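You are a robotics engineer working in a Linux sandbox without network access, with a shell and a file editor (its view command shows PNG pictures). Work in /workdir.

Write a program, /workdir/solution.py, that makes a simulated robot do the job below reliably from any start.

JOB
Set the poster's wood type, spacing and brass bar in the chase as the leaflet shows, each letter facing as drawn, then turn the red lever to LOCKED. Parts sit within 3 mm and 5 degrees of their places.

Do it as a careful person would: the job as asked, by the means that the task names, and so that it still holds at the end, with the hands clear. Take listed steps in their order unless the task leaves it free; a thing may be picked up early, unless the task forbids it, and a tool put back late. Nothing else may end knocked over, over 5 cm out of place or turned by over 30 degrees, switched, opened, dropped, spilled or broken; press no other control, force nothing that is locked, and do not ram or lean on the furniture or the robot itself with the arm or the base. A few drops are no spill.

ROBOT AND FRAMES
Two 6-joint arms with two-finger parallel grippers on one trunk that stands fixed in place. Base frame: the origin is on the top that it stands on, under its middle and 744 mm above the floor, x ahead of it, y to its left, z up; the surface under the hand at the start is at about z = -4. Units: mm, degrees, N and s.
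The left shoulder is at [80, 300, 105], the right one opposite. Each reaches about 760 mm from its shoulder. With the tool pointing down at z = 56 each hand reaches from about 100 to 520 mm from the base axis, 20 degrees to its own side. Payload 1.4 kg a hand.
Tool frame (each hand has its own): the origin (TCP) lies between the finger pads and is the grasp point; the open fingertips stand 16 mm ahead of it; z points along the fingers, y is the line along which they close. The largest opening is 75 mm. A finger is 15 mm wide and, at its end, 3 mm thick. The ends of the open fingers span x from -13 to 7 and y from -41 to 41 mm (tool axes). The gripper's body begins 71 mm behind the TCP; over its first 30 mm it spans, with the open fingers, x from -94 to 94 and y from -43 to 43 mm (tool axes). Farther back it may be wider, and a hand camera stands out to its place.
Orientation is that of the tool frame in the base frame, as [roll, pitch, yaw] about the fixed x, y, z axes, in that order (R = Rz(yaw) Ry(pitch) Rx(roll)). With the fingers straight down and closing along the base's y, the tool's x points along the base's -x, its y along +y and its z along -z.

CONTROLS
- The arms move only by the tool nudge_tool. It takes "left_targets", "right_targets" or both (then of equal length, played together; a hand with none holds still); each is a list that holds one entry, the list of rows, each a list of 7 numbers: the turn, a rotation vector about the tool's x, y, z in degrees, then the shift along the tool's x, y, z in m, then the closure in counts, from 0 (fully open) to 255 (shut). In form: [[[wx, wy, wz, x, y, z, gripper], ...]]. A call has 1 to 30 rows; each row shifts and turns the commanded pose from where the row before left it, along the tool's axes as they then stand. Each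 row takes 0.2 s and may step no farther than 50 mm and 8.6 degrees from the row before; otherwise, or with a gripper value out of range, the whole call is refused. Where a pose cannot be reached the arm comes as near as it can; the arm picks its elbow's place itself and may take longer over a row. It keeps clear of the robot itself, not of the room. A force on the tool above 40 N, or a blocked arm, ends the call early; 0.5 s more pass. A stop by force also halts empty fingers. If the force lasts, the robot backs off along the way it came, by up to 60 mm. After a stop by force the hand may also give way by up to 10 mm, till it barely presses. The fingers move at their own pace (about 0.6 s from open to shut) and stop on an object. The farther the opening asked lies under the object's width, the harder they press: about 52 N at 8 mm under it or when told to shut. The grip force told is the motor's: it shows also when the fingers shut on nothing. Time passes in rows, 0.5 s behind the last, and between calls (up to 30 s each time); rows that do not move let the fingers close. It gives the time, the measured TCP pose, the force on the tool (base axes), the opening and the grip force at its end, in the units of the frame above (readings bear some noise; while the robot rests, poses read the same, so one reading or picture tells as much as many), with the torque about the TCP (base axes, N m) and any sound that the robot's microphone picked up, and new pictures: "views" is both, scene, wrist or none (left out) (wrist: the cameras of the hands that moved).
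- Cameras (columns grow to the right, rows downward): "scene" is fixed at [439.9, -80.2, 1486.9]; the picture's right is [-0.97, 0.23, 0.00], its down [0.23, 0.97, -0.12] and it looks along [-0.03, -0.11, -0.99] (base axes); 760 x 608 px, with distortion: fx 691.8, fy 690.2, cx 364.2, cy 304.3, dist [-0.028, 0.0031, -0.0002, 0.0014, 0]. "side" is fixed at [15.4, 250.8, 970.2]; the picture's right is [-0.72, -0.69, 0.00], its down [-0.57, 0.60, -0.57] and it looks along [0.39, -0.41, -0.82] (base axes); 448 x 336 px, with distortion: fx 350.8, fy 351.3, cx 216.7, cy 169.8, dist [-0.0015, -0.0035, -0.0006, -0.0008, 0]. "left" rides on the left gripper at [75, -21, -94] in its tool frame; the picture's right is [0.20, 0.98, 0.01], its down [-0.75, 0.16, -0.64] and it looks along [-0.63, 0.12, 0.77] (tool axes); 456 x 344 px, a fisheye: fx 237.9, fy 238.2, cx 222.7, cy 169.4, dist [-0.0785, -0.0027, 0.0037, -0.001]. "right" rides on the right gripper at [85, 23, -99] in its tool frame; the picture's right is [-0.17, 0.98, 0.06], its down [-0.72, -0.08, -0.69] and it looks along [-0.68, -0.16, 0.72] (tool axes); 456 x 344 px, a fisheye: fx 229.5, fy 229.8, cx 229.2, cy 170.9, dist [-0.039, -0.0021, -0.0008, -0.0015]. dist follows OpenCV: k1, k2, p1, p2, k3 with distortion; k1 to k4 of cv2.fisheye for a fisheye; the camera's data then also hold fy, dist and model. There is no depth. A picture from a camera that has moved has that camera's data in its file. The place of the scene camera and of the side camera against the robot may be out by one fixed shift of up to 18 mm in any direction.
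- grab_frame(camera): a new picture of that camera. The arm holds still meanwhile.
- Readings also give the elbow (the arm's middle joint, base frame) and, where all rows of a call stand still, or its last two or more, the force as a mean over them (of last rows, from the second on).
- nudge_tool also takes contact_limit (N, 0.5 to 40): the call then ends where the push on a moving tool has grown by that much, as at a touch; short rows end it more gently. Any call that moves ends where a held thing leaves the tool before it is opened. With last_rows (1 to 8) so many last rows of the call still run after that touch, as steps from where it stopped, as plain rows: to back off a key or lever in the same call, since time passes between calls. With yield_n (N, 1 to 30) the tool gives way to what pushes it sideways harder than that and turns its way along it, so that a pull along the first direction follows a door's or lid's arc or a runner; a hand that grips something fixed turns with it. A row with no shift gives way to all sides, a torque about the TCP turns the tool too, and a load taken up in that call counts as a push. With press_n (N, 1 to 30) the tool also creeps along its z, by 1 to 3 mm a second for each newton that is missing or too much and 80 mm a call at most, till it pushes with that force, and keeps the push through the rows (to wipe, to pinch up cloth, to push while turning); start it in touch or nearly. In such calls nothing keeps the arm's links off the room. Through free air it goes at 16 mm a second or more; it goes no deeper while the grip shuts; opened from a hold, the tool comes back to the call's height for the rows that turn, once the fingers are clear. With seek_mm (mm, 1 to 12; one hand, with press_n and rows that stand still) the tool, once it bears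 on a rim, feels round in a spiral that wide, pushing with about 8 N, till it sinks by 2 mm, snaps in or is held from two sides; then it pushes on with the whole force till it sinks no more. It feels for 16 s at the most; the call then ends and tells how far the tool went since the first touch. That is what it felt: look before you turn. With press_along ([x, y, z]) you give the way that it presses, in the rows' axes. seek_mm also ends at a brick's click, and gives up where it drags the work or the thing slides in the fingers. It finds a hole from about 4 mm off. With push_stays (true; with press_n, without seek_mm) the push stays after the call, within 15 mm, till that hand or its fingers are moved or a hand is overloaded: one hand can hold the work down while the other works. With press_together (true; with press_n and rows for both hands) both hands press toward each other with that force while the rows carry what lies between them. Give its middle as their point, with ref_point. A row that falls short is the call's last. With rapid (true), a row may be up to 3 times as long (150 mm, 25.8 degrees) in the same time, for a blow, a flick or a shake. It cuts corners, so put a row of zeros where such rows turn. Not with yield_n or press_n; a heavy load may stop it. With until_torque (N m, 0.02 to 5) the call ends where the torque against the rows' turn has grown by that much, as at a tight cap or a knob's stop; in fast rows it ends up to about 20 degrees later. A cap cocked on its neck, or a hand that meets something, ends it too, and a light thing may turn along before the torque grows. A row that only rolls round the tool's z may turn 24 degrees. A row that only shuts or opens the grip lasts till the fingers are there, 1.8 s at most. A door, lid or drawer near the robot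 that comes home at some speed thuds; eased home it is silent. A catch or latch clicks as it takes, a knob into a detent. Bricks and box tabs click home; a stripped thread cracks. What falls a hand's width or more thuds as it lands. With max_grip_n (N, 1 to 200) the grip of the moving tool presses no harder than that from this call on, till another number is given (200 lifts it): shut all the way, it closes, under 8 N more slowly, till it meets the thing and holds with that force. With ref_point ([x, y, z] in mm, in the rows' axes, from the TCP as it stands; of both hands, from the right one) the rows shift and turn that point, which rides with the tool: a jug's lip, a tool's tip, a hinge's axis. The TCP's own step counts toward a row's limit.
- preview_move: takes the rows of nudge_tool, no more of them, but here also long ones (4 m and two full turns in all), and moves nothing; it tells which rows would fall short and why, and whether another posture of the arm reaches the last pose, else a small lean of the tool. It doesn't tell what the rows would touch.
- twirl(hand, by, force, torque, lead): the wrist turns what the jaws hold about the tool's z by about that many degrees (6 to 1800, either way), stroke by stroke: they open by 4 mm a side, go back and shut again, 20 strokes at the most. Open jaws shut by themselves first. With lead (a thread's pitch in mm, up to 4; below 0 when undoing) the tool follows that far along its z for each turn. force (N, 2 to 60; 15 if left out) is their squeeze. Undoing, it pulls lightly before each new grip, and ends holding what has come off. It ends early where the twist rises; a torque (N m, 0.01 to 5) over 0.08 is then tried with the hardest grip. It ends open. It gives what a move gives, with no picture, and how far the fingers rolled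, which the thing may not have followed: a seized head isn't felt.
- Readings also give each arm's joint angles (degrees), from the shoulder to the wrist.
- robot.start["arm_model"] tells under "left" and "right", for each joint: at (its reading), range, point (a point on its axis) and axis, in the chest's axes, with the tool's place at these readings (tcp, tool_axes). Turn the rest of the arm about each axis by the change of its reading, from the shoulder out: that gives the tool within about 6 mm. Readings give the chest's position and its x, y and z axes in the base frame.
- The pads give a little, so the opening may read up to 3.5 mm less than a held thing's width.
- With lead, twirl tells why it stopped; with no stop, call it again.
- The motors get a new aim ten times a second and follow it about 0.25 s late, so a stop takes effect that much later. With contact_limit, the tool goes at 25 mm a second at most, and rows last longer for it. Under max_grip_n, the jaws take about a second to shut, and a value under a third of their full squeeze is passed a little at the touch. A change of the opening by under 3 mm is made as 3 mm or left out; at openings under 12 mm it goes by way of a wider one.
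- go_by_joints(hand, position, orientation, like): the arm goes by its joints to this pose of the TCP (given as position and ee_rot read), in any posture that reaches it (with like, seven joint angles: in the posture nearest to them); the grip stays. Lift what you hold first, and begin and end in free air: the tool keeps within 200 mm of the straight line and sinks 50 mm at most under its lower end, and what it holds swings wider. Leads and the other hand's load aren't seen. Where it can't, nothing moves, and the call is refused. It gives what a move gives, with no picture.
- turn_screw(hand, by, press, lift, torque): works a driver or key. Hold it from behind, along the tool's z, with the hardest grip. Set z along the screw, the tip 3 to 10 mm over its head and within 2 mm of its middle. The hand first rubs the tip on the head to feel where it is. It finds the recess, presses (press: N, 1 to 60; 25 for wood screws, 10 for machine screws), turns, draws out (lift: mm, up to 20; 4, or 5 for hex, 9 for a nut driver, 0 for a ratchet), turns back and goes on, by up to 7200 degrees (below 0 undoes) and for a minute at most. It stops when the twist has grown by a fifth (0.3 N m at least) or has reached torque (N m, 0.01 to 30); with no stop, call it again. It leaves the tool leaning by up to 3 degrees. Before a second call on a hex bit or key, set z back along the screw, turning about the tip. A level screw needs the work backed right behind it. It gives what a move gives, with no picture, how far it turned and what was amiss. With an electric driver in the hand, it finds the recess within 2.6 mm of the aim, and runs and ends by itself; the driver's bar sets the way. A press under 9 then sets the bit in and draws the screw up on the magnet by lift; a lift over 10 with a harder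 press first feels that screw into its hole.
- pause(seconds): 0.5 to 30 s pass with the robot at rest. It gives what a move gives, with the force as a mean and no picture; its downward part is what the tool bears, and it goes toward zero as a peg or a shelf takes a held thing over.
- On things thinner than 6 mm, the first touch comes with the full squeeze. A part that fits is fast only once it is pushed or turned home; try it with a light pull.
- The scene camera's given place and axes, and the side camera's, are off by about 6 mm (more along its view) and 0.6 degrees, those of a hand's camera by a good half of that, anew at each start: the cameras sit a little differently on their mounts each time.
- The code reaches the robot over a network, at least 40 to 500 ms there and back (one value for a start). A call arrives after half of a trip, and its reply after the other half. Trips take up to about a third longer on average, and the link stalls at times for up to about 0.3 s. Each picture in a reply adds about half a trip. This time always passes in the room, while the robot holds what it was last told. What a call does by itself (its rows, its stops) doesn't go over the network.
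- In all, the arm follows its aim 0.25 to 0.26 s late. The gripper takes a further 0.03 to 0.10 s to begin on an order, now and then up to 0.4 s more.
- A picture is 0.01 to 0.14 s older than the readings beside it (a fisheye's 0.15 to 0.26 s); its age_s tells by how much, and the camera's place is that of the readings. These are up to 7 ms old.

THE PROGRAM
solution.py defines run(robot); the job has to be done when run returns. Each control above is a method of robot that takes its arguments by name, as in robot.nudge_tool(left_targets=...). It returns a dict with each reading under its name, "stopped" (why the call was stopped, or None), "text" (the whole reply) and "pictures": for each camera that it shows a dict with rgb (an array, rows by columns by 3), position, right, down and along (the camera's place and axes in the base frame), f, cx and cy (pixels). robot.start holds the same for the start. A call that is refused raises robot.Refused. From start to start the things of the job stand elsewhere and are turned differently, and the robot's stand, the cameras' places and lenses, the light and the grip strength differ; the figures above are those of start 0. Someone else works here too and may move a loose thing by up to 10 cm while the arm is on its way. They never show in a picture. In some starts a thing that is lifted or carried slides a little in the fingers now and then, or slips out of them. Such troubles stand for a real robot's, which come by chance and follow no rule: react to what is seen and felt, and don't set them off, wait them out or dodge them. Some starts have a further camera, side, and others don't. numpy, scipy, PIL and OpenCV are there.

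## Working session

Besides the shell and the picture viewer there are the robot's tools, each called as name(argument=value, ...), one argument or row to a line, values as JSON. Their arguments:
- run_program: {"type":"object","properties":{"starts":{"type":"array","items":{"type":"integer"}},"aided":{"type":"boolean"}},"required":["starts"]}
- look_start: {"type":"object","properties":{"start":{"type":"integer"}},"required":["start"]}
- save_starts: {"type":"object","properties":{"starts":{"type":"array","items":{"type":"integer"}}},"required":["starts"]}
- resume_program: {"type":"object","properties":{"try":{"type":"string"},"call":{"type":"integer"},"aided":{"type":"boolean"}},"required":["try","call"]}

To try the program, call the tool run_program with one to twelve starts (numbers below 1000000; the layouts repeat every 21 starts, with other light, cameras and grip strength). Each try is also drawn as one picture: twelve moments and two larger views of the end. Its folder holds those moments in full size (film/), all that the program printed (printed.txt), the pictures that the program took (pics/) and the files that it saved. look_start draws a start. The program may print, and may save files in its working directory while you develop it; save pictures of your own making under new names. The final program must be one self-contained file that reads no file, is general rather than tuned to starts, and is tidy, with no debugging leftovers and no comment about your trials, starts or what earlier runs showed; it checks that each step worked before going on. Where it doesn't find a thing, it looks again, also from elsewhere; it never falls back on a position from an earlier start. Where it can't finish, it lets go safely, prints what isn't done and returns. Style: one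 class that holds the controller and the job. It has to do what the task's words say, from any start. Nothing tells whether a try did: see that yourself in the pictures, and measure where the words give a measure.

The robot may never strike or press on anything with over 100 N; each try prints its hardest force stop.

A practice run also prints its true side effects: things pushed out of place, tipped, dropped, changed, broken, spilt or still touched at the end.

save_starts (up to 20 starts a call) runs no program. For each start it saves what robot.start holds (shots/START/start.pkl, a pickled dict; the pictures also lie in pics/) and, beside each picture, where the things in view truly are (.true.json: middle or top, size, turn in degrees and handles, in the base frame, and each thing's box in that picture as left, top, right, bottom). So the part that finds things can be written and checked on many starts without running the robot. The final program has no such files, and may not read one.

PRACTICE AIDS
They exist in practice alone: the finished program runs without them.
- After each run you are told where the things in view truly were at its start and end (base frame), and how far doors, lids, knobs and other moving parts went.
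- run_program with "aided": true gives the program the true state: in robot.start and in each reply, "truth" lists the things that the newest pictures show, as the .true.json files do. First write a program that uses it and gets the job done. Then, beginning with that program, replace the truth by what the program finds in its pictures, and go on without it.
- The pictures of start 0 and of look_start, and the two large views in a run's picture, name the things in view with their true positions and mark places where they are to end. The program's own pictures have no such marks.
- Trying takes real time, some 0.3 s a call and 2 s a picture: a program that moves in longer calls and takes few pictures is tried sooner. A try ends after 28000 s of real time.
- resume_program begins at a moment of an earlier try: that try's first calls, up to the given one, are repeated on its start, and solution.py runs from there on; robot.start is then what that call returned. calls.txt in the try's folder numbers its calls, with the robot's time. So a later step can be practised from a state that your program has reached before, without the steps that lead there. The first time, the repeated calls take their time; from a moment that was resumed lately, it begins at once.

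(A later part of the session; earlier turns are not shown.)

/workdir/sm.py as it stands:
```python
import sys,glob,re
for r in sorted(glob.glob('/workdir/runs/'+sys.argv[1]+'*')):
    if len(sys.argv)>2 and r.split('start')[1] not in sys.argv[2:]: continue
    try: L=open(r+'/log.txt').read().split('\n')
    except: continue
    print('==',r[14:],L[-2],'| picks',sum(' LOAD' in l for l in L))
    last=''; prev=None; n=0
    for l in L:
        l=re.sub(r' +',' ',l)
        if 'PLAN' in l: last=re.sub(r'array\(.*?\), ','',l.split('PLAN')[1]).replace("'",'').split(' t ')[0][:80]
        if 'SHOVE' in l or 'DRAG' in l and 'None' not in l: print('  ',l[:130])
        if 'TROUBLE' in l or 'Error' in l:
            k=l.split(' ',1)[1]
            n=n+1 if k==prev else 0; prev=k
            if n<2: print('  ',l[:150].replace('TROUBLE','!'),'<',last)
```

run_program(
  starts=[300,301,302,303,304,305,306,307,308,309,310,311],
)

```text
start 300: the program ran to its end; ended at 1722 s after 1029 calls; force stops 0; side effects: none; picture: runs/030_start300/film.png
truly, at the start (base frame, mm): poster letter p middle [100.0, 172.0, 10.0], turned 147.0 degrees; poster letter r middle [273.0, 59.0, 10.0], turned 38.0 degrees; poster letter i middle [210.0, -317.0, 10.0], turned -29.0 degrees; poster letter n middle [258.0, -555.0, 10.0], turned 43.0 degrees; poster letter t middle [103.0, 98.0, 10.0], turned 53.0 degrees; narrow spacing block middle [123.0, -123.0, 5.0], turned -176.0 degrees; reglet strip middle [423.0, 98.0, 5.0], turned -87.0 degrees; poster letter f middle [359.0, -310.0, 10.0], turned -79.0 degrees; poster letter a middle [402.0, 233.0, 10.0], turned 170.0 degrees; poster letter i middle [94.0, -67.0, 10.0], turned -56.0 degrees; poster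 letter r middle [296.0, -386.0, 10.0], turned 150.0 degrees; wide spacing block middle [203.0, 245.0, 5.0], turned -108.0 degrees; reglet strip middle [144.0, -571.0, 5.0], turned -86.0 degrees; poster letter m middle [155.0, -297.0, 10.0], turned -3.0 degrees; poster letter a middle [318.0, -522.0, 10.0], turned 148.0 degrees; poster letter y middle [345.0, 4.0, 10.0], turned 88.0 degrees
truly, at the end (base frame, mm): poster letter p middle [422.0, -229.0, 15.0], turned -91.0 degrees; poster letter r middle [423.0, -198.0, 15.0], turned -91.0 degrees; poster letter i middle [423.0, -174.0, 15.0], turned 89.0 degrees; poster letter n middle [424.0, -148.0, 15.0], turned -91.0 degrees; poster letter t middle [424.0, -114.0, 15.0], turned -91.0 degrees; narrow spacing block middle [425.0, -88.0, 11.0], turned -91.0 degrees; reglet strip middle [394.0, -161.0, 11.0], turned 89.0 degrees; poster letter f middle [363.0, -229.0, 15.0], turned -91.0 degrees; poster letter a middle [304.0, -177.0, 15.0], turned -91.0 degrees; poster letter i middle [364.0, -171.0, 15.0], turned -91.0 degrees; poster letter r middle [364.0, -147.0, 15.0], turned -91.0 degrees; wide spacing block middle [365.0, -105.0, 11.0], turned 89.0 degrees; reglet strip middle [334.0, -160.0, 11.0], turned 89.0 degrees; poster letter m middle [303.0, -218.0, 15.0], turned -91.0 degrees; poster letter a middle [363.0, -198.0, 15.0], turned -91.0 degrees; poster letter y middle [305.0, -141.0, 15.0], turned -91.0 degrees

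start 301: the program ran to its end; ended at 1605 s after 796 calls; force stops 0; side effects: none; picture: runs/030_start301/film.png
truly, at the start (base frame, mm): poster letter p middle [141.0, -169.0, 12.0], turned 53.0 degrees; poster letter r middle [184.0, -22.0, 12.0], turned 50.0 degrees; poster letter i middle [615.0, -470.0, 12.0], turned -123.0 degrees; poster letter n middle [425.0, 39.0, 12.0], turned 159.0 degrees; poster letter t middle [132.0, -631.0, 12.0], turned 69.0 degrees; narrow spacing block middle [394.0, -507.0, 7.0], turned 98.0 degrees; reglet strip middle [121.0, 144.0, 7.0], turned 89.0 degrees; poster letter f middle [356.0, 26.0, 12.0], turned -111.0 degrees; poster letter a middle [203.0, -461.0, 12.0], turned 95.0 degrees; poster letter i middle [244.0, -92.0, 12.0], turned 55.0 degrees; poster letter r middle [274.0, -614.0, 12.0], turned 65.0 degrees; wide spacing block middle [207.0, -390.0, 7.0], turned -35.0 degrees; reglet strip middle [290.0, -439.0, 7.0], turned 114.0 degrees; poster letter m middle [504.0, -538.0, 12.0], turned 33.0 degrees; poster letter a middle [365.0, 131.0, 12.0], turned -10.0 degrees; poster letter y middle [386.0, -43.0, 12.0], turned -147.0 degrees
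truly, at the end (base frame, mm): poster letter p middle [434.0, -279.0, 17.0], turned -84.0 degrees; poster letter r middle [430.0, -250.0, 17.0], turned -84.0 degrees; poster letter i middle [372.0, -233.0, 17.0], turned 96.0 degrees; poster letter n middle [425.0, -202.0, 17.0], turned -84.0 degrees; poster letter t middle [422.0, -171.0, 17.0], turned -84.0 degrees; narrow spacing block middle [310.0, -186.0, 13.0], turned -84.0 degrees; reglet strip middle [343.0, -226.0, 13.0], turned -84.0 degrees; poster letter f middle [378.0, -288.0, 17.0], turned -84.0 degrees; poster letter a middle [374.0, -258.0, 17.0], turned -84.0 degrees; poster letter i middle [428.0, -227.0, 17.0], turned -84.0 degrees; poster letter r middle [369.0, -210.0, 17.0], turned -84.0 degrees; wide spacing block middle [365.0, -170.0, 13.0], turned 96.0 degrees; reglet strip middle [399.0, -220.0, 13.0], turned -84.0 degrees; poster letter m middle [321.0, -285.0, 17.0], turned -84.0 degrees; poster letter a middle [316.0, -245.0, 17.0], turned -84.0 degrees; poster letter y middle [312.0, -211.0, 17.0], turned -84.0 degrees

start 302: the program ran to its end; ended at 1561 s after 918 calls; force stops 0; side effects: none; picture: runs/030_start302/film.png
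truly, at the start (base frame, mm): poster letter p middle [307.0, 252.0, 6.0], turned 27.0 degrees; poster letter r middle [214.0, -129.0, 6.0], turned -139.0 degrees; poster letter i middle [459.0, -114.0, 6.0], turned -78.0 degrees; poster letter n middle [87.0, 31.0, 6.0], turned 16.0 degrees; poster letter t middle [145.0, 232.0, 6.0], turned 120.0 degrees; narrow spacing block middle [172.0, -17.0, 2.0], turned 50.0 degrees; reglet strip middle [396.0, 321.0, 2.0], turned 154.0 degrees; poster letter f middle [484.0, 120.0, 6.0], turned -5.0 degrees; poster letter a middle [127.0, -181.0, 6.0], turned 157.0 degrees; poster letter i middle [167.0, 134.0, 6.0], turned 35.0 degrees; poster letter r middle [259.0, 382.0, 6.0], turned 34.0 degrees; wide spacing block middle [387.0, 454.0, 2.0], turned 117.0 degrees; reglet strip middle [222.0, -373.0, 2.0], turned -175.0 degrees; poster letter m middle [212.0, -215.0, 6.0], turned 154.0 degrees; poster letter a middle [379.0, -68.0, 6.0], turned -35.0 degrees; poster letter y middle [278.0, -114.0, 6.0], turned -17.0 degrees
truly, at the end (base frame, mm): poster letter p middle [414.0, 48.0, 10.0], turned -92.0 degrees; poster letter r middle [415.0, 75.0, 10.0], turned -92.0 degrees; poster letter i middle [364.0, 98.0, 10.0], turned -92.0 degrees; poster letter n middle [416.0, 118.0, 10.0], turned -92.0 degrees; poster letter t middle [417.0, 147.0, 10.0], turned -92.0 degrees; narrow spacing block middle [418.0, 169.0, 6.0], turned -92.0 degrees; reglet strip middle [390.0, 106.0, 6.0], turned -92.0 degrees; poster letter f middle [363.0, 47.0, 10.0], turned -92.0 degrees; poster letter a middle [312.0, 93.0, 10.0], turned -92.0 degrees; poster letter i middle [416.0, 96.0, 10.0], turned -92.0 degrees; poster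 letter r middle [365.0, 119.0, 10.0], turned -92.0 degrees; wide spacing block middle [366.0, 156.0, 6.0], turned -92.0 degrees; reglet strip middle [338.0, 107.0, 6.0], turned -92.0 degrees; poster letter m middle [311.0, 57.0, 10.0], turned -92.0 degrees; poster letter a middle [363.0, 75.0, 10.0], turned -92.0 degrees; poster letter y middle [313.0, 125.0, 10.0], turned -92.0 degrees

start 303: the program ran to its end; ended at 1557 s after 825 calls; force stops 0; side effects: none; picture: runs/030_start303/film.png
truly, at the start (base frame, mm): poster letter p middle [413.0, -517.0, 6.0], turned 54.0 degrees; poster letter r middle [365.0, -64.0, 6.0], turned 36.0 degrees; poster letter i middle [210.0, 51.0, 6.0], turned -179.0 degrees; poster letter n middle [260.0, -447.0, 6.0], turned 122.0 degrees; poster letter t middle [415.0, -602.0, 6.0], turned 113.0 degrees; narrow spacing block middle [471.0, -353.0, 2.0], turned 0.0 degrees; reglet strip middle [345.0, 60.0, 2.0], turned -37.0 degrees; poster letter f middle [353.0, -376.0, 6.0], turned -1.0 degrees; poster letter a middle [332.0, 173.0, 6.0], turned -4.0 degrees; poster letter i middle [158.0, -271.0, 6.0], turned -71.0 degrees; poster letter r middle [247.0, -50.0, 6.0], turned 105.0 degrees; wide spacing block middle [339.0, -493.0, 2.0], turned -81.0 degrees; reglet strip middle [309.0, -683.0, 2.0], turned -84.0 degrees; poster letter m middle [179.0, -607.0, 6.0], turned -42.0 degrees; poster letter a middle [115.0, 22.0, 6.0], turned 99.0 degrees; poster letter y middle [85.0, -555.0, 6.0], turned 136.0 degrees
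truly, at the end (base frame, mm): poster letter p middle [442.0, -283.0, 11.0], turned -85.0 degrees; poster letter r middle [440.0, -253.0, 11.0], turned -85.0 degrees; poster letter i middle [381.0, -234.0, 11.0], turned 95.0 degrees; poster letter n middle [435.0, -205.0, 11.0], turned -85.0 degrees; poster letter t middle [433.0, -174.0, 11.0], turned -85.0 degrees; narrow spacing block middle [431.0, -150.0, 7.0], turned 95.0 degrees; reglet strip middle [408.0, -222.0, 7.0], turned 95.0 degrees; poster letter f middle [386.0, -290.0, 11.0], turned -85.0 degrees; poster letter a middle [325.0, -246.0, 11.0], turned -85.0 degrees; poster letter i middle [437.0, -230.0, 11.0], turned 95.0 degrees; poster letter r middle [379.0, -211.0, 11.0], turned -85.0 degrees; wide spacing block middle [375.0, -171.0, 7.0], turned 95.0 degrees; reglet strip middle [352.0, -227.0, 7.0], turned 95.0 degrees; poster letter m middle [329.0, -285.0, 11.0], turned -85.0 degrees; poster letter a middle [383.0, -260.0, 11.0], turned -85.0 degrees; poster letter y middle [322.0, -212.0, 11.0], turned -85.0 degrees

start 304: the program ran to its end; ended at 1358 s after 873 calls; force stops 0; side effects: none; picture: runs/030_start304/film.png
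truly, at the start (base frame, mm): poster letter p middle [325.0, -252.0, 5.0], turned -179.0 degrees; poster letter r middle [392.0, 475.0, 5.0], turned -51.0 degrees; poster letter i middle [391.0, -55.0, 5.0], turned 111.0 degrees; poster letter n middle [143.0, 276.0, 5.0], turned -123.0 degrees; poster letter t middle [270.0, 500.0, 5.0], turned -144.0 degrees; narrow spacing block middle [320.0, -40.0, 1.0], turned -180.0 degrees; reglet strip middle [197.0, -91.0, 1.0], turned 114.0 degrees; poster letter f middle [461.0, 586.0, 5.0], turned -49.0 degrees; poster letter a middle [373.0, -121.0, 5.0], turned -163.0 degrees; poster letter i middle [494.0, 324.0, 5.0], turned -3.0 degrees; poster letter r middle [296.0, 378.0, 5.0], turned -140.0 degrees; wide spacing block middle [432.0, 62.0, 1.0], turned 141.0 degrees; reglet strip middle [85.0, 100.0, 1.0], turned 1.0 degrees; poster letter m middle [138.0, -130.0, 5.0], turned 138.0 degrees; poster letter a middle [366.0, 397.0, 5.0], turned 106.0 degrees; poster letter y middle [79.0, -76.0, 5.0], turned -27.0 degrees
truly, at the end (base frame, mm): poster letter p middle [405.0, 144.0, 10.0], turned -95.0 degrees; poster letter r middle [356.0, 224.0, 10.0], turned -95.0 degrees; poster letter i middle [409.0, 196.0, 10.0], turned -95.0 degrees; poster letter n middle [411.0, 220.0, 10.0], turned 85.0 degrees; poster letter t middle [414.0, 251.0, 10.0], turned -95.0 degrees; narrow spacing block middle [416.0, 274.0, 6.0], turned 85.0 degrees; reglet strip middle [327.0, 213.0, 6.0], turned -95.0 degrees; poster letter f middle [349.0, 146.0, 10.0], turned -95.0 degrees; poster letter a middle [298.0, 200.0, 10.0], turned -95.0 degrees; poster letter i middle [354.0, 201.0, 10.0], turned -95.0 degrees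; poster letter r middle [407.0, 173.0, 10.0], turned -95.0 degrees; wide spacing block middle [359.0, 263.0, 6.0], turned -95.0 degrees; reglet strip middle [382.0, 208.0, 6.0], turned -95.0 degrees; poster letter m middle [294.0, 160.0, 10.0], turned -95.0 degrees; poster letter a middle [352.0, 176.0, 10.0], turned -95.0 degrees; poster letter y middle [301.0, 233.0, 10.0], turned -95.0 degrees

start 305: the program ran to its end; ended at 1538 s after 894 calls; force stops 0; side effects: none; picture: runs/030_start305/film.png
truly, at the start (base frame, mm): poster letter p middle [490.0, -31.0, 9.0], turned 9.0 degrees; poster letter r middle [135.0, -70.0, 9.0], turned -79.0 degrees; poster letter i middle [281.0, 319.0, 9.0], turned -166.0 degrees; poster letter n middle [305.0, -423.0, 9.0], turned -41.0 degrees; poster letter t middle [447.0, -276.0, 9.0], turned 57.0 degrees; narrow spacing block middle [219.0, 335.0, 4.0], turned -150.0 degrees; reglet strip middle [469.0, 218.0, 4.0], turned -90.0 degrees; poster letter f middle [295.0, 93.0, 9.0], turned 44.0 degrees; poster letter a middle [370.0, 222.0, 9.0], turned -14.0 degrees; poster letter i middle [137.0, 262.0, 9.0], turned -151.0 degrees; poster letter r middle [409.0, 271.0, 9.0], turned 87.0 degrees; wide spacing block middle [184.0, 134.0, 4.0], turned -126.0 degrees; reglet strip middle [139.0, -568.0, 4.0], turned -12.0 degrees; poster letter m middle [192.0, -331.0, 9.0], turned 153.0 degrees; poster letter a middle [380.0, -231.0, 9.0], turned -27.0 degrees; poster letter y middle [271.0, -249.0, 9.0], turned -29.0 degrees
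truly, at the end (base frame, mm): poster letter p middle [408.0, -147.0, 14.0], turned -95.0 degrees; poster letter r middle [411.0, -118.0, 14.0], turned -95.0 degrees; poster letter i middle [413.0, -94.0, 14.0], turned -95.0 degrees; poster letter n middle [415.0, -69.0, 14.0], turned 85.0 degrees; poster letter t middle [418.0, -37.0, 14.0], turned -95.0 degrees; narrow spacing block middle [421.0, -14.0, 10.0], turned 85.0 degrees; reglet strip middle [386.0, -81.0, 10.0], turned 85.0 degrees; poster letter f middle [352.0, -143.0, 14.0], turned -95.0 degrees; poster letter a middle [300.0, -90.0, 14.0], turned -95.0 degrees; poster letter i middle [357.0, -88.0, 14.0], turned 85.0 degrees; poster letter r middle [359.0, -65.0, 14.0], turned -95.0 degrees; wide spacing block middle [363.0, -25.0, 10.0], turned 85.0 degrees; reglet strip middle [330.0, -76.0, 10.0], turned -95.0 degrees; poster letter m middle [297.0, -129.0, 14.0], turned -95.0 degrees; poster letter a middle [355.0, -113.0, 14.0], turned -95.0 degrees; poster letter y middle [303.0, -56.0, 14.0], turned -95.0 degrees

start 306: the program ran to its end; ended at 1560 s after 896 calls; force stops 0; side effects: none; picture: runs/030_start306/film.png
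truly, at the start (base frame, mm): poster letter p middle [216.0, 398.0, 2.0], turned 76.0 degrees; poster letter r middle [80.0, 169.0, 2.0], turned -52.0 degrees; poster letter i middle [314.0, 88.0, 2.0], turned -146.0 degrees; poster letter n middle [148.0, 107.0, 2.0], turned 107.0 degrees; poster letter t middle [194.0, 3.0, 2.0], turned 64.0 degrees; narrow spacing block middle [339.0, 47.0, -2.0], turned 111.0 degrees; reglet strip middle [359.0, -141.0, -2.0], turned -77.0 degrees; poster letter f middle [508.0, -69.0, 2.0], turned 51.0 degrees; poster letter a middle [211.0, -230.0, 2.0], turned -154.0 degrees; poster letter i middle [256.0, 586.0, 2.0], turned -106.0 degrees; poster letter r middle [203.0, -73.0, 2.0], turned -120.0 degrees; wide spacing block middle [433.0, 476.0, -2.0], turned 165.0 degrees; reglet strip middle [432.0, 56.0, -2.0], turned 104.0 degrees; poster letter m middle [130.0, -107.0, 2.0], turned -111.0 degrees; poster letter a middle [297.0, 496.0, 2.0], turned 179.0 degrees; poster letter y middle [221.0, 487.0, 2.0], turned 34.0 degrees
truly, at the end (base frame, mm): poster letter p middle [432.0, 222.0, 6.0], turned -77.0 degrees; poster letter r middle [426.0, 249.0, 6.0], turned -77.0 degrees; poster letter i middle [421.0, 269.0, 6.0], turned 103.0 degrees; poster letter n middle [416.0, 292.0, 6.0], turned -77.0 degrees; poster letter t middle [409.0, 320.0, 6.0], turned -77.0 degrees; narrow spacing block middle [308.0, 294.0, 2.0], turned -77.0 degrees; reglet strip middle [342.0, 262.0, 2.0], turned -77.0 degrees; poster letter f middle [381.0, 208.0, 6.0], turned -77.0 degrees; poster letter a middle [320.0, 241.0, 6.0], turned -77.0 degrees; poster letter i middle [370.0, 259.0, 6.0], turned 103.0 degrees; poster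 letter r middle [365.0, 280.0, 6.0], turned -77.0 degrees; wide spacing block middle [357.0, 316.0, 2.0], turned -77.0 degrees; reglet strip middle [393.0, 273.0, 2.0], turned -77.0 degrees; poster letter m middle [328.0, 206.0, 6.0], turned -77.0 degrees; poster letter a middle [375.0, 235.0, 6.0], turned -77.0 degrees; poster letter y middle [313.0, 272.0, 6.0], turned -77.0 degrees

start 307: the program ran to its end; ended at 1589 s after 1258 calls; force stops 0; side effects: none; picture: runs/030_start307/film.png
truly, at the start (base frame, mm): poster letter p middle [75.0, 158.0, 6.0], turned -150.0 degrees; poster letter r middle [115.0, 75.0, 6.0], turned 57.0 degrees; poster letter i middle [220.0, -140.0, 6.0], turned 14.0 degrees; poster letter n middle [347.0, -358.0, 6.0], turned -66.0 degrees; poster letter t middle [369.0, 167.0, 6.0], turned 104.0 degrees; narrow spacing block middle [60.0, -151.0, 2.0], turned 116.0 degrees; reglet strip middle [418.0, 258.0, 2.0], turned -87.0 degrees; poster letter f middle [324.0, 306.0, 6.0], turned 175.0 degrees; poster letter a middle [477.0, 162.0, 6.0], turned 88.0 degrees; poster letter i middle [376.0, 234.0, 6.0], turned -156.0 degrees; poster letter r middle [414.0, -270.0, 6.0], turned 171.0 degrees; wide spacing block middle [193.0, 181.0, 2.0], turned -16.0 degrees; reglet strip middle [371.0, -152.0, 2.0], turned -98.0 degrees; poster letter m middle [302.0, -111.0, 6.0], turned -136.0 degrees; poster letter a middle [149.0, -38.0, 6.0], turned 12.0 degrees; poster letter y middle [376.0, 419.0, 6.0], turned -50.0 degrees
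truly, at the end (base frame, mm): poster letter p middle [419.0, -27.0, 11.0], turned -88.0 degrees; poster letter r middle [418.0, 1.0, 11.0], turned -88.0 degrees; poster letter i middle [417.0, 23.0, 11.0], turned -88.0 degrees; poster letter n middle [416.0, 47.0, 11.0], turned 92.0 degrees; poster letter t middle [415.0, 78.0, 11.0], turned -88.0 degrees; narrow spacing block middle [414.0, 101.0, 7.0], turned -88.0 degrees; reglet strip middle [334.0, 31.0, 7.0], turned 92.0 degrees; poster letter f middle [364.0, -32.0, 11.0], turned -88.0 degrees; poster letter a middle [308.0, 13.0, 11.0], turned -88.0 degrees; poster letter i middle [362.0, 22.0, 11.0], turned 92.0 degrees; poster letter r middle [361.0, 45.0, 11.0], turned -88.0 degrees; wide spacing block middle [360.0, 84.0, 7.0], turned -88.0 degrees; reglet strip middle [389.0, 33.0, 7.0], turned -88.0 degrees; poster letter m middle [309.0, -25.0, 11.0], turned -88.0 degrees; poster letter a middle [363.0, -3.0, 11.0], turned -88.0 degrees; poster letter y middle [306.0, 46.0, 11.0], turned -88.0 degrees

start 308: the program ran to its end; ended at 2060 s after 1312 calls; force stops 0; side effects: none; picture: runs/030_start308/film.png
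truly, at the start (base frame, mm): poster letter p middle [300.0, -453.0, 11.0], turned 38.0 degrees; poster letter r middle [205.0, 267.0, 11.0], turned 1.0 degrees; poster letter i middle [489.0, 141.0, 11.0], turned 109.0 degrees; poster letter n middle [86.0, -43.0, 11.0], turned -173.0 degrees; poster letter t middle [137.0, 36.0, 11.0], turned -128.0 degrees; narrow spacing block middle [403.0, -290.0, 7.0], turned 89.0 degrees; reglet strip middle [165.0, -295.0, 7.0], turned 64.0 degrees; poster letter f middle [303.0, 57.0, 11.0], turned -33.0 degrees; poster letter a middle [212.0, -500.0, 11.0], turned 74.0 degrees; poster letter i middle [120.0, -411.0, 11.0], turned -109.0 degrees; poster letter r middle [78.0, 49.0, 11.0], turned 167.0 degrees; wide spacing block middle [268.0, 165.0, 7.0], turned 95.0 degrees; reglet strip middle [461.0, -272.0, 7.0], turned -104.0 degrees; poster letter m middle [275.0, -272.0, 11.0], turned -92.0 degrees; poster letter a middle [311.0, 322.0, 11.0], turned -172.0 degrees; poster letter y middle [433.0, -492.0, 11.0], turned -135.0 degrees
truly, at the end (base frame, mm): poster letter p middle [413.0, -166.0, 17.0], turned -96.0 degrees; poster letter r middle [362.0, -80.0, 17.0], turned -96.0 degrees; poster letter i middle [418.0, -111.0, 17.0], turned 84.0 degrees; poster letter n middle [421.0, -85.0, 17.0], turned -96.0 degrees; poster letter t middle [424.0, -52.0, 17.0], turned -96.0 degrees; narrow spacing block middle [426.0, -27.0, 12.0], turned 84.0 degrees; reglet strip middle [331.0, -91.0, 12.0], turned -96.0 degrees; poster letter f middle [354.0, -162.0, 17.0], turned -96.0 degrees; poster letter a middle [300.0, -106.0, 17.0], turned -96.0 degrees; poster letter i middle [360.0, -104.0, 17.0], turned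 84.0 degrees; poster letter r middle [416.0, -135.0, 17.0], turned -96.0 degrees; wide spacing block middle [366.0, -39.0, 12.0], turned -96.0 degrees; reglet strip middle [390.0, -97.0, 12.0], turned -96.0 degrees; poster letter m middle [296.0, -147.0, 17.0], turned -96.0 degrees; poster letter a middle [357.0, -131.0, 17.0], turned -96.0 degrees; poster letter y middle [304.0, -70.0, 17.0], turned -96.0 degrees
Stopped: the fingers did not close on the bar. Not set: bar. The lever is not locked.

start 309: the program ran to its end; ended at 2611 s after 1685 calls; force stops 0; side effects: none; picture: runs/030_start309/film.png
truly, at the start (base frame, mm): poster letter p middle [489.0, -165.0, 4.0], turned -9.0 degrees; poster letter r middle [143.0, 56.0, 4.0], turned 100.0 degrees; poster letter i middle [263.0, -102.0, 4.0], turned 68.0 degrees; poster letter n middle [89.0, -160.0, 4.0], turned -64.0 degrees; poster letter t middle [80.0, -55.0, 4.0], turned -173.0 degrees; narrow spacing block middle [268.0, -198.0, 0.0], turned -147.0 degrees; reglet strip middle [406.0, 347.0, 0.0], turned -122.0 degrees; poster letter f middle [189.0, 165.0, 4.0], turned -78.0 degrees; poster letter a middle [168.0, 431.0, 4.0], turned -164.0 degrees; poster letter i middle [158.0, -253.0, 4.0], turned -177.0 degrees; poster letter r middle [482.0, 275.0, 4.0], turned 111.0 degrees; wide spacing block middle [412.0, 254.0, 0.0], turned 82.0 degrees; reglet strip middle [431.0, -215.0, 0.0], turned -90.0 degrees; poster letter m middle [350.0, -317.0, 4.0], turned 0.0 degrees; poster letter a middle [321.0, 307.0, 4.0], turned 6.0 degrees; poster letter y middle [222.0, 369.0, 4.0], turned -66.0 degrees
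truly, at the end (base frame, mm): poster letter p middle [426.0, -36.0, 10.0], turned -91.0 degrees; poster letter r middle [427.0, -5.0, 10.0], turned -91.0 degrees; poster letter i middle [427.0, 18.0, 10.0], turned 89.0 degrees; poster letter n middle [428.0, 44.0, 10.0], turned 89.0 degrees; poster letter t middle [428.0, 76.0, 10.0], turned -91.0 degrees; narrow spacing block middle [313.0, 75.0, 5.0], turned -91.0 degrees; reglet strip middle [341.0, 31.0, 5.0], turned 89.0 degrees; poster letter f middle [369.0, -37.0, 10.0], turned -91.0 degrees; poster letter a middle [312.0, 15.0, 10.0], turned -91.0 degrees; poster letter i middle [370.0, 20.0, 10.0], turned 89.0 degrees; poster letter r middle [370.0, 44.0, 10.0], turned -91.0 degrees; wide spacing block middle [371.0, 85.0, 5.0], turned -91.0 degrees; reglet strip middle [399.0, 30.0, 5.0], turned -91.0 degrees; poster letter m middle [311.0, -26.0, 10.0], turned -91.0 degrees; poster letter a middle [369.0, -6.0, 10.0], turned -91.0 degrees; poster letter y middle [312.0, 49.0, 10.0], turned -91.0 degrees

start 310: the program ran to its end; ended at 1322 s after 851 calls; force stops 0; side effects: none; picture: runs/030_start310/film.png
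truly, at the start (base frame, mm): poster letter p middle [388.0, -132.0, 7.0], turned 174.0 degrees; poster letter r middle [250.0, 49.0, 7.0], turned -14.0 degrees; poster letter i middle [100.0, 546.0, 7.0], turned 158.0 degrees; poster letter n middle [444.0, 474.0, 7.0], turned -148.0 degrees; poster letter t middle [128.0, 228.0, 7.0], turned -116.0 degrees; narrow spacing block middle [356.0, 410.0, 2.0], turned 53.0 degrees; reglet strip middle [168.0, 431.0, 2.0], turned -36.0 degrees; poster letter f middle [338.0, 610.0, 7.0], turned 154.0 degrees; poster letter a middle [126.0, 36.0, 7.0], turned -73.0 degrees; poster letter i middle [237.0, 514.0, 7.0], turned -176.0 degrees; poster letter r middle [171.0, -176.0, 7.0], turned -118.0 degrees; wide spacing block middle [323.0, 58.0, 2.0], turned 127.0 degrees; reglet strip middle [345.0, -190.0, 2.0], turned 107.0 degrees; poster letter m middle [105.0, 153.0, 7.0], turned 165.0 degrees; poster letter a middle [354.0, -70.0, 7.0], turned -156.0 degrees; poster letter y middle [307.0, 536.0, 7.0], turned 42.0 degrees
truly, at the end (base frame, mm): poster letter p middle [414.0, 170.0, 12.0], turned -89.0 degrees; poster letter r middle [413.0, 200.0, 12.0], turned -89.0 degrees; poster letter i middle [354.0, 224.0, 12.0], turned -89.0 degrees; poster letter n middle [413.0, 250.0, 12.0], turned 91.0 degrees; poster letter t middle [412.0, 283.0, 12.0], turned -89.0 degrees; narrow spacing block middle [412.0, 307.0, 8.0], turned -89.0 degrees; reglet strip middle [384.0, 234.0, 8.0], turned 91.0 degrees; poster letter f middle [355.0, 166.0, 12.0], turned -89.0 degrees; poster letter a middle [355.0, 197.0, 12.0], turned -89.0 degrees; poster letter i middle [413.0, 224.0, 12.0], turned 91.0 degrees;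 poster letter r middle [354.0, 248.0, 12.0], turned -89.0 degrees; wide spacing block middle [353.0, 290.0, 8.0], turned -89.0 degrees; reglet strip middle [325.0, 234.0, 8.0], turned -89.0 degrees; poster letter m middle [297.0, 175.0, 12.0], turned -89.0 degrees; poster letter a middle [296.0, 216.0, 12.0], turned -89.0 degrees; poster letter y middle [296.0, 252.0, 12.0], turned -89.0 degrees

start 311: the program ran to its end; ended at 1301 s after 857 calls; force stops 0; side effects: none; picture: runs/030_start311/film.png
truly, at the start (base frame, mm): poster letter p middle [168.0, -657.0, 2.0], turned -105.0 degrees; poster letter r middle [221.0, -524.0, 2.0], turned 84.0 degrees; poster letter i middle [119.0, -454.0, 2.0], turned 81.0 degrees; poster letter n middle [230.0, -648.0, 2.0], turned -89.0 degrees; poster letter t middle [60.0, 83.0, 2.0], turned 50.0 degrees; narrow spacing block middle [167.0, -182.0, -2.0], turned -162.0 degrees; reglet strip middle [352.0, -361.0, -2.0], turned 1.0 degrees; poster letter f middle [307.0, -522.0, 2.0], turned -162.0 degrees; poster letter a middle [180.0, -98.0, 2.0], turned 124.0 degrees; poster letter i middle [136.0, 31.0, 2.0], turned 88.0 degrees; poster letter r middle [351.0, -705.0, 2.0], turned 50.0 degrees; wide spacing block middle [158.0, -272.0, -2.0], turned 162.0 degrees; reglet strip middle [420.0, -548.0, -2.0], turned -117.0 degrees; poster letter m middle [359.0, 77.0, 2.0], turned -82.0 degrees; poster letter a middle [211.0, -443.0, 2.0], turned -143.0 degrees; poster letter y middle [270.0, 12.0, 2.0], turned 174.0 degrees
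truly, at the end (base frame, mm): poster letter p middle [417.0, -282.0, 6.0], turned -87.0 degrees; poster letter r middle [415.0, -255.0, 6.0], turned -87.0 degrees; poster letter i middle [363.0, -237.0, 6.0], turned -87.0 degrees; poster letter n middle [413.0, -212.0, 6.0], turned 93.0 degrees; poster letter t middle [411.0, -183.0, 6.0], turned -87.0 degrees; narrow spacing block middle [410.0, -162.0, 2.0], turned 93.0 degrees; reglet strip middle [388.0, -226.0, 2.0], turned 93.0 degrees; poster letter f middle [366.0, -287.0, 6.0], turned -87.0 degrees; poster letter a middle [364.0, -260.0, 6.0], turned -87.0 degrees; poster letter i middle [414.0, -234.0, 6.0], turned -87.0 degrees; poster letter r middle [362.0, -216.0, 6.0], turned -87.0 degrees; wide spacing block middle [360.0, -180.0, 2.0], turned -87.0 degrees; reglet strip middle [337.0, -229.0, 2.0], turned 93.0 degrees; poster letter m middle [314.0, -282.0, 6.0], turned -87.0 degrees; poster letter a middle [312.0, -245.0, 6.0], turned -87.0 degrees; poster letter y middle [310.0, -214.0, 6.0], turned -87.0 degrees
```

```bash
cd /workdir && export OMP_NUM_THREADS=1 && ls && cp -r src old/src_030 && python3 sm.py 030 2>&1 | head -80; wc -l src/*.py
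```

```text
__pycache__
a10.py
a11.py
a2.py
a3.py
a5.py
a9.py
b1.py
b10.py
b2.py
b3.py
b4.py
b5.py
b6.py
b7.py
b8.py
b9.py
build.sh
c1.py
c2.py
c3.py
c4.py
c5.py
c6.py
c7.py
c8.py
c9.py
cal4.pkl
chk.py
d1.py
d2.py
d3.py
d4.py
d5.py
d6.py
d7.py
d8.py
d9.py
det.pkl
dev.py
e1.py
e2.py
e3.py
e4.py
e5.py
e6.py
e7.py
ed.py
edge.py
exp_base.py
f1.py
f10.py
f2.py
f3.py
f4.py
f5.py
f6.py
f7.py
f8.py
f9.py
fin.py
g1.py
g2.py
g3.py
g4.py
g5.py
g6.pkl
g6.py
g7.py
g8.py
g9.pkl
g9.py
geo.py
j_top.py
lev.pkl
lg.sh
lib.py
mont.py
near.pkl
old
parts.py
pics
plotstate.py
pv.pkl
runs
scenes.pkl
ser.pkl
shots
sm.py
solution.py
spacer_scenes.pkl
spacer_views.pkl
spacers.pkl
src
start0
surveys.pkl
t_cd.py
t_cd2.py
t_clip.py
t_f.py
t_i.py
t_i2.py
t_ink.py
t_load.py
t_load2.py
t_load3.py
t_load4.py
t_look.py
t_marg.py
t_n.py
t_p.py
t_pen.py
t_q.py
t_rim.py
t_sur.py
t_tab.py
util.py
v
vw.py
x1.py
x2.py
x3.py
x4.py
x5.py
== 030_start300 1029 time 1700 in calls 1397 sim 1721.9 | picks 22
== 030_start301 796 time 1685 in calls 1379 sim 1605.0 | picks 25
   318 DRAG I (251.1 -270.0 6.3 y48.7 t0.0) ('right', 3, 12, 36, array([-60., 15., 0.])) 1.4s
   332 ! the I does not lie as it seemed to <  I (193.0 -253.0 6.3 y49.2 t0.0) (right, 3, 0, 28, 4.7, (0.0 -175.0 6.3 y-0.0 t0
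   476 ! the reglet does not go down <  reglet (-165.7 390.0 2.0 y83.3 t0.0) (right, 0, 0, 10, 1.0, False) 6.6s
   705 ! the bar does not go down <  bar (83.6 -391.4 2.0 y17.5 t0.0) (right, 2, 0, -10, 1.9, False) 0.1s
== 030_start302 918 time 1544 in calls 1237 sim 1561.4 | picks 21
== 030_start303 825 time 1569 in calls 1255 sim 1556.5 | picks 21
   57 ! the narrow is not where it was <  narrow (120.1 -137.3 2.0 y-5.7 t0.0) (right, 0, 0, 0, 0.0, False) 0.9s
   384 ! stopped in row 6 (right hand): the held thing left the tool; the commanded pose is now the measured one <  wide (-24.5 -263.1 2.0 y94.4 t0.0) (right, 2, 0, 0, 0.0, False) 0.3s
   676 ! stopped in row 7 (right hand): the held thing left the tool; the commanded pose is now the measured one <  bar (113.7 -268.9 2.0 y80.7 t0.0) (right, 0, 0, 0, 0.9, False) 0.1s
== 030_start304 873 time 1543 in calls 1157 sim 1357.7 | picks 21
   100 SHOVE N (-175.6 45.0 6.2 y62.3 t0.0) ('left', array([ 72.28, -32.58, -57.62]), '(-167.8 81.6 12.8 y98.9 t36.6)', array([ -0.79
   188 ! the I does not lie as it seemed to <  I (167.6 123.6 6.2 y1.8 t0.0) (left, 0, 0, 10, 1.0, False) 0.3s
   409 ! the I does not lie as it seemed to <  I (167.7 123.7 6.2 y1.8 t0.0) (left, 0, 0, 10, 1.0, False) 0.2s
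== 030_start305 894 time 1566 in calls 1253 sim 1538.4 | picks 24
   152 ! no clear way for the left arm <  I (-211.4 315.4 6.3 y35.2 t0.0) (left, 0, 0, -28, 4.7, (-100.0 150.0 6.3 y-0.0 
   801 ! the bar does not lie as it seemed to <  bar (88.4 -329.4 2.0 y107.1 t0.0) (right, 0, 0, 0, 0.9, False) 0.0s
== 030_start306 896 time 1618 in calls 1289 sim 1559.8 | picks 21
== 030_start307 1258 time 1643 in calls 1318 sim 1588.6 | picks 26
   520 ! the left arm fell short <  P (-242.9 134.4 6.1 y-150.0 t0.0) (left, 0, 0, 10, 2.3, False) 19.7s
   1159 ! the bar does not go down <  bar (-58.3 -379.8 1.9 y128.0 t0.0) (right, 2, 0, 0, 0.9, False) 0.0s
== 030_start308 1312 time 1908 in calls 1517 sim 2059.6 | picks 25
   791 ! the wide is not where it was <  wide (-73.2 248.6 2.1 y101.0 t0.0) (left, 2, 0, 10, 1.0, False) 0.2s
   1080 ! stopped in row 5 (left hand): the held thing left the tool; the commanded pose is now the measured one <  bar (38.9 240.5 2.1 y100.8 t0.0) (left, 2, 0, 10, 1.5, False) 0.2s
   1097 ! stopped in row 4 (left hand): the held thing left the tool; the commanded pose is now the measured one <  bar (28.2 238.4 2.1 y98.5 t0.0) (left, 2, 0, 10, 1.5, False) 0.3s
   1124 ! the bar does not go down <  bar (32.8 208.8 2.1 y94.2 t0.0) (left, 2, 0, 10, 1.5, False) 0.3s
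   1146 ! the fingers did not close on the bar <  bar (0.8 176.0 2.1 y0.1 t0.0) (right, 2, 0, 0, 0.8, False) 0.3s
   1155 ! the fingers did not close on the bar <  bar (-8.3 175.5 2.1 y-1.5 t0.0) (right, 0, 0, 0, 0.8, False) 0.2s
   1161 ! the bar does not lie as it seemed to <  bar (-4.6 175.6 2.1 y-0.8 t0.0) (right, 2, 0, 0, 2.8, False) 0.2s
   1168 SHOVE bar (-15.4 176.6 2.1 y-2.4 t0.0) ('left', array([ 253.98, -196.35, -63.18]), '(-114.0 185.2 13.8 y-152.5 t2.6)', array(
   1172 ! the bar does not lie as it seemed to <  bar (-4.6 175.6 2.1 y-0.8 t0.0) (right, 2, 0, 0, 2.8, False) 0.2s
   1174 DRAG bar (2.4 183.3 2.1 y-0.7 t0.0) ('left', 0, 0, 0, array([-30., 0., 0.])) 1.3s
   1180 ! the fingers did not close on the bar <  bar (-4.6 175.6 2.1 y-0.8 t0.0) (right, 2, 0, 0, 2.8, False) 0.2s
   1183 DRAG bar (2.4 183.3 2.1 y-0.2 t0.0) ('left', 0, 0, 0, array([-30., 0., 0.])) 1.3s
   1189 ! the fingers did not close on the bar <  bar (-4.6 175.6 2.1 y-0.8 t0.0) (right, 2, 0, 0, 2.8, False) 0.2s
   1192 SHOVE bar (2.4 183.3 2.1 y0.3 t0.0) ('left', array([ 272.39, -191.34, -63.2 ]), '(99.5 185.0 14.8 y-105.1 t11.0)', array([-46
   1240 SHOVE bar (-29.3 174.5 2.1 y-2.6 t0.0) ('left', array([ 240. , -197.08, -63.17]), '(-128.1 175.6 14.0 y-163.0 t7.7)', array([
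   1245 ! the bar does not lie as it seemed to <  bar (-26.1 174.6 2.1 y-3.2 t0.0) (right, 0, 0, 0, 2.8, False) 0.2s
   1247 DRAG bar (-8.7 176.5 2.1 y-2.0 t0.0) ('right', 2, 0, 0, array([-60., 0., 0.])) 1.4s
   1256 ! the bar does not lie as it seemed to <  bar (-26.1 174.6 2.1 y-3.2 t0.0) (right, 0, 0, 0, 2.8, False) 0.2s
   1257 DRAG bar (-23.8 172.8 2.1 y-2.6 t0.0) ('right', 2, 0, 0, array([-60., 0., 0.])) 1.3s
   1263 ! the fingers did not close on the bar <  bar (-26.1 174.6 2.1 y-3.2 t0.0) (right, 0, 0, 0, 2.8, False) 0.2s
   1266 SHOVE bar (-26.2 173.7 2.1 y-2.5 t0.0) ('left', array([ 242.96, -198.19, -63.17]), '(72.0 166.3 14.0 y38.9 t2.7)', array([-61
   1289 ! the fingers did not close on the bar <  bar (-34.2 180.9 2.1 y-0.2 t0.0) (right, 0, 0, 0, 0.8, False) 0.3s
== 030_start309 1685 time 2253 in calls 1821 sim 2610.7 | picks 26
   664 ! the P is not where it was <  P (162.4 -191.8 6.4 y-6.9 t0.0) (right, 3, 0, 0, 0.0, (-25.0 -150.0 6.4 y120.0 
== 030_start310 851 time 1425 in calls 1121 sim 1322.4 | picks 22
== 030_start311 857 time 1466 in calls 1099 sim 1301.4 | picks 19
   424 ! the A is not where it was <  A (-138.3 139.9 5.7 y120.4 t0.0) (right, 0, 0, 0, 0.0, False) 1.4s
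    98 src/p0_head.py
   199 src/p1_geometry.py
   127 src/p2_edges.py
    28 src/p3_cards.py
   317 src/p4_parts.py
   525 src/p5_class.py
   693 src/p6_job.py
     3 src/p9_tail.py
  1990 total
```

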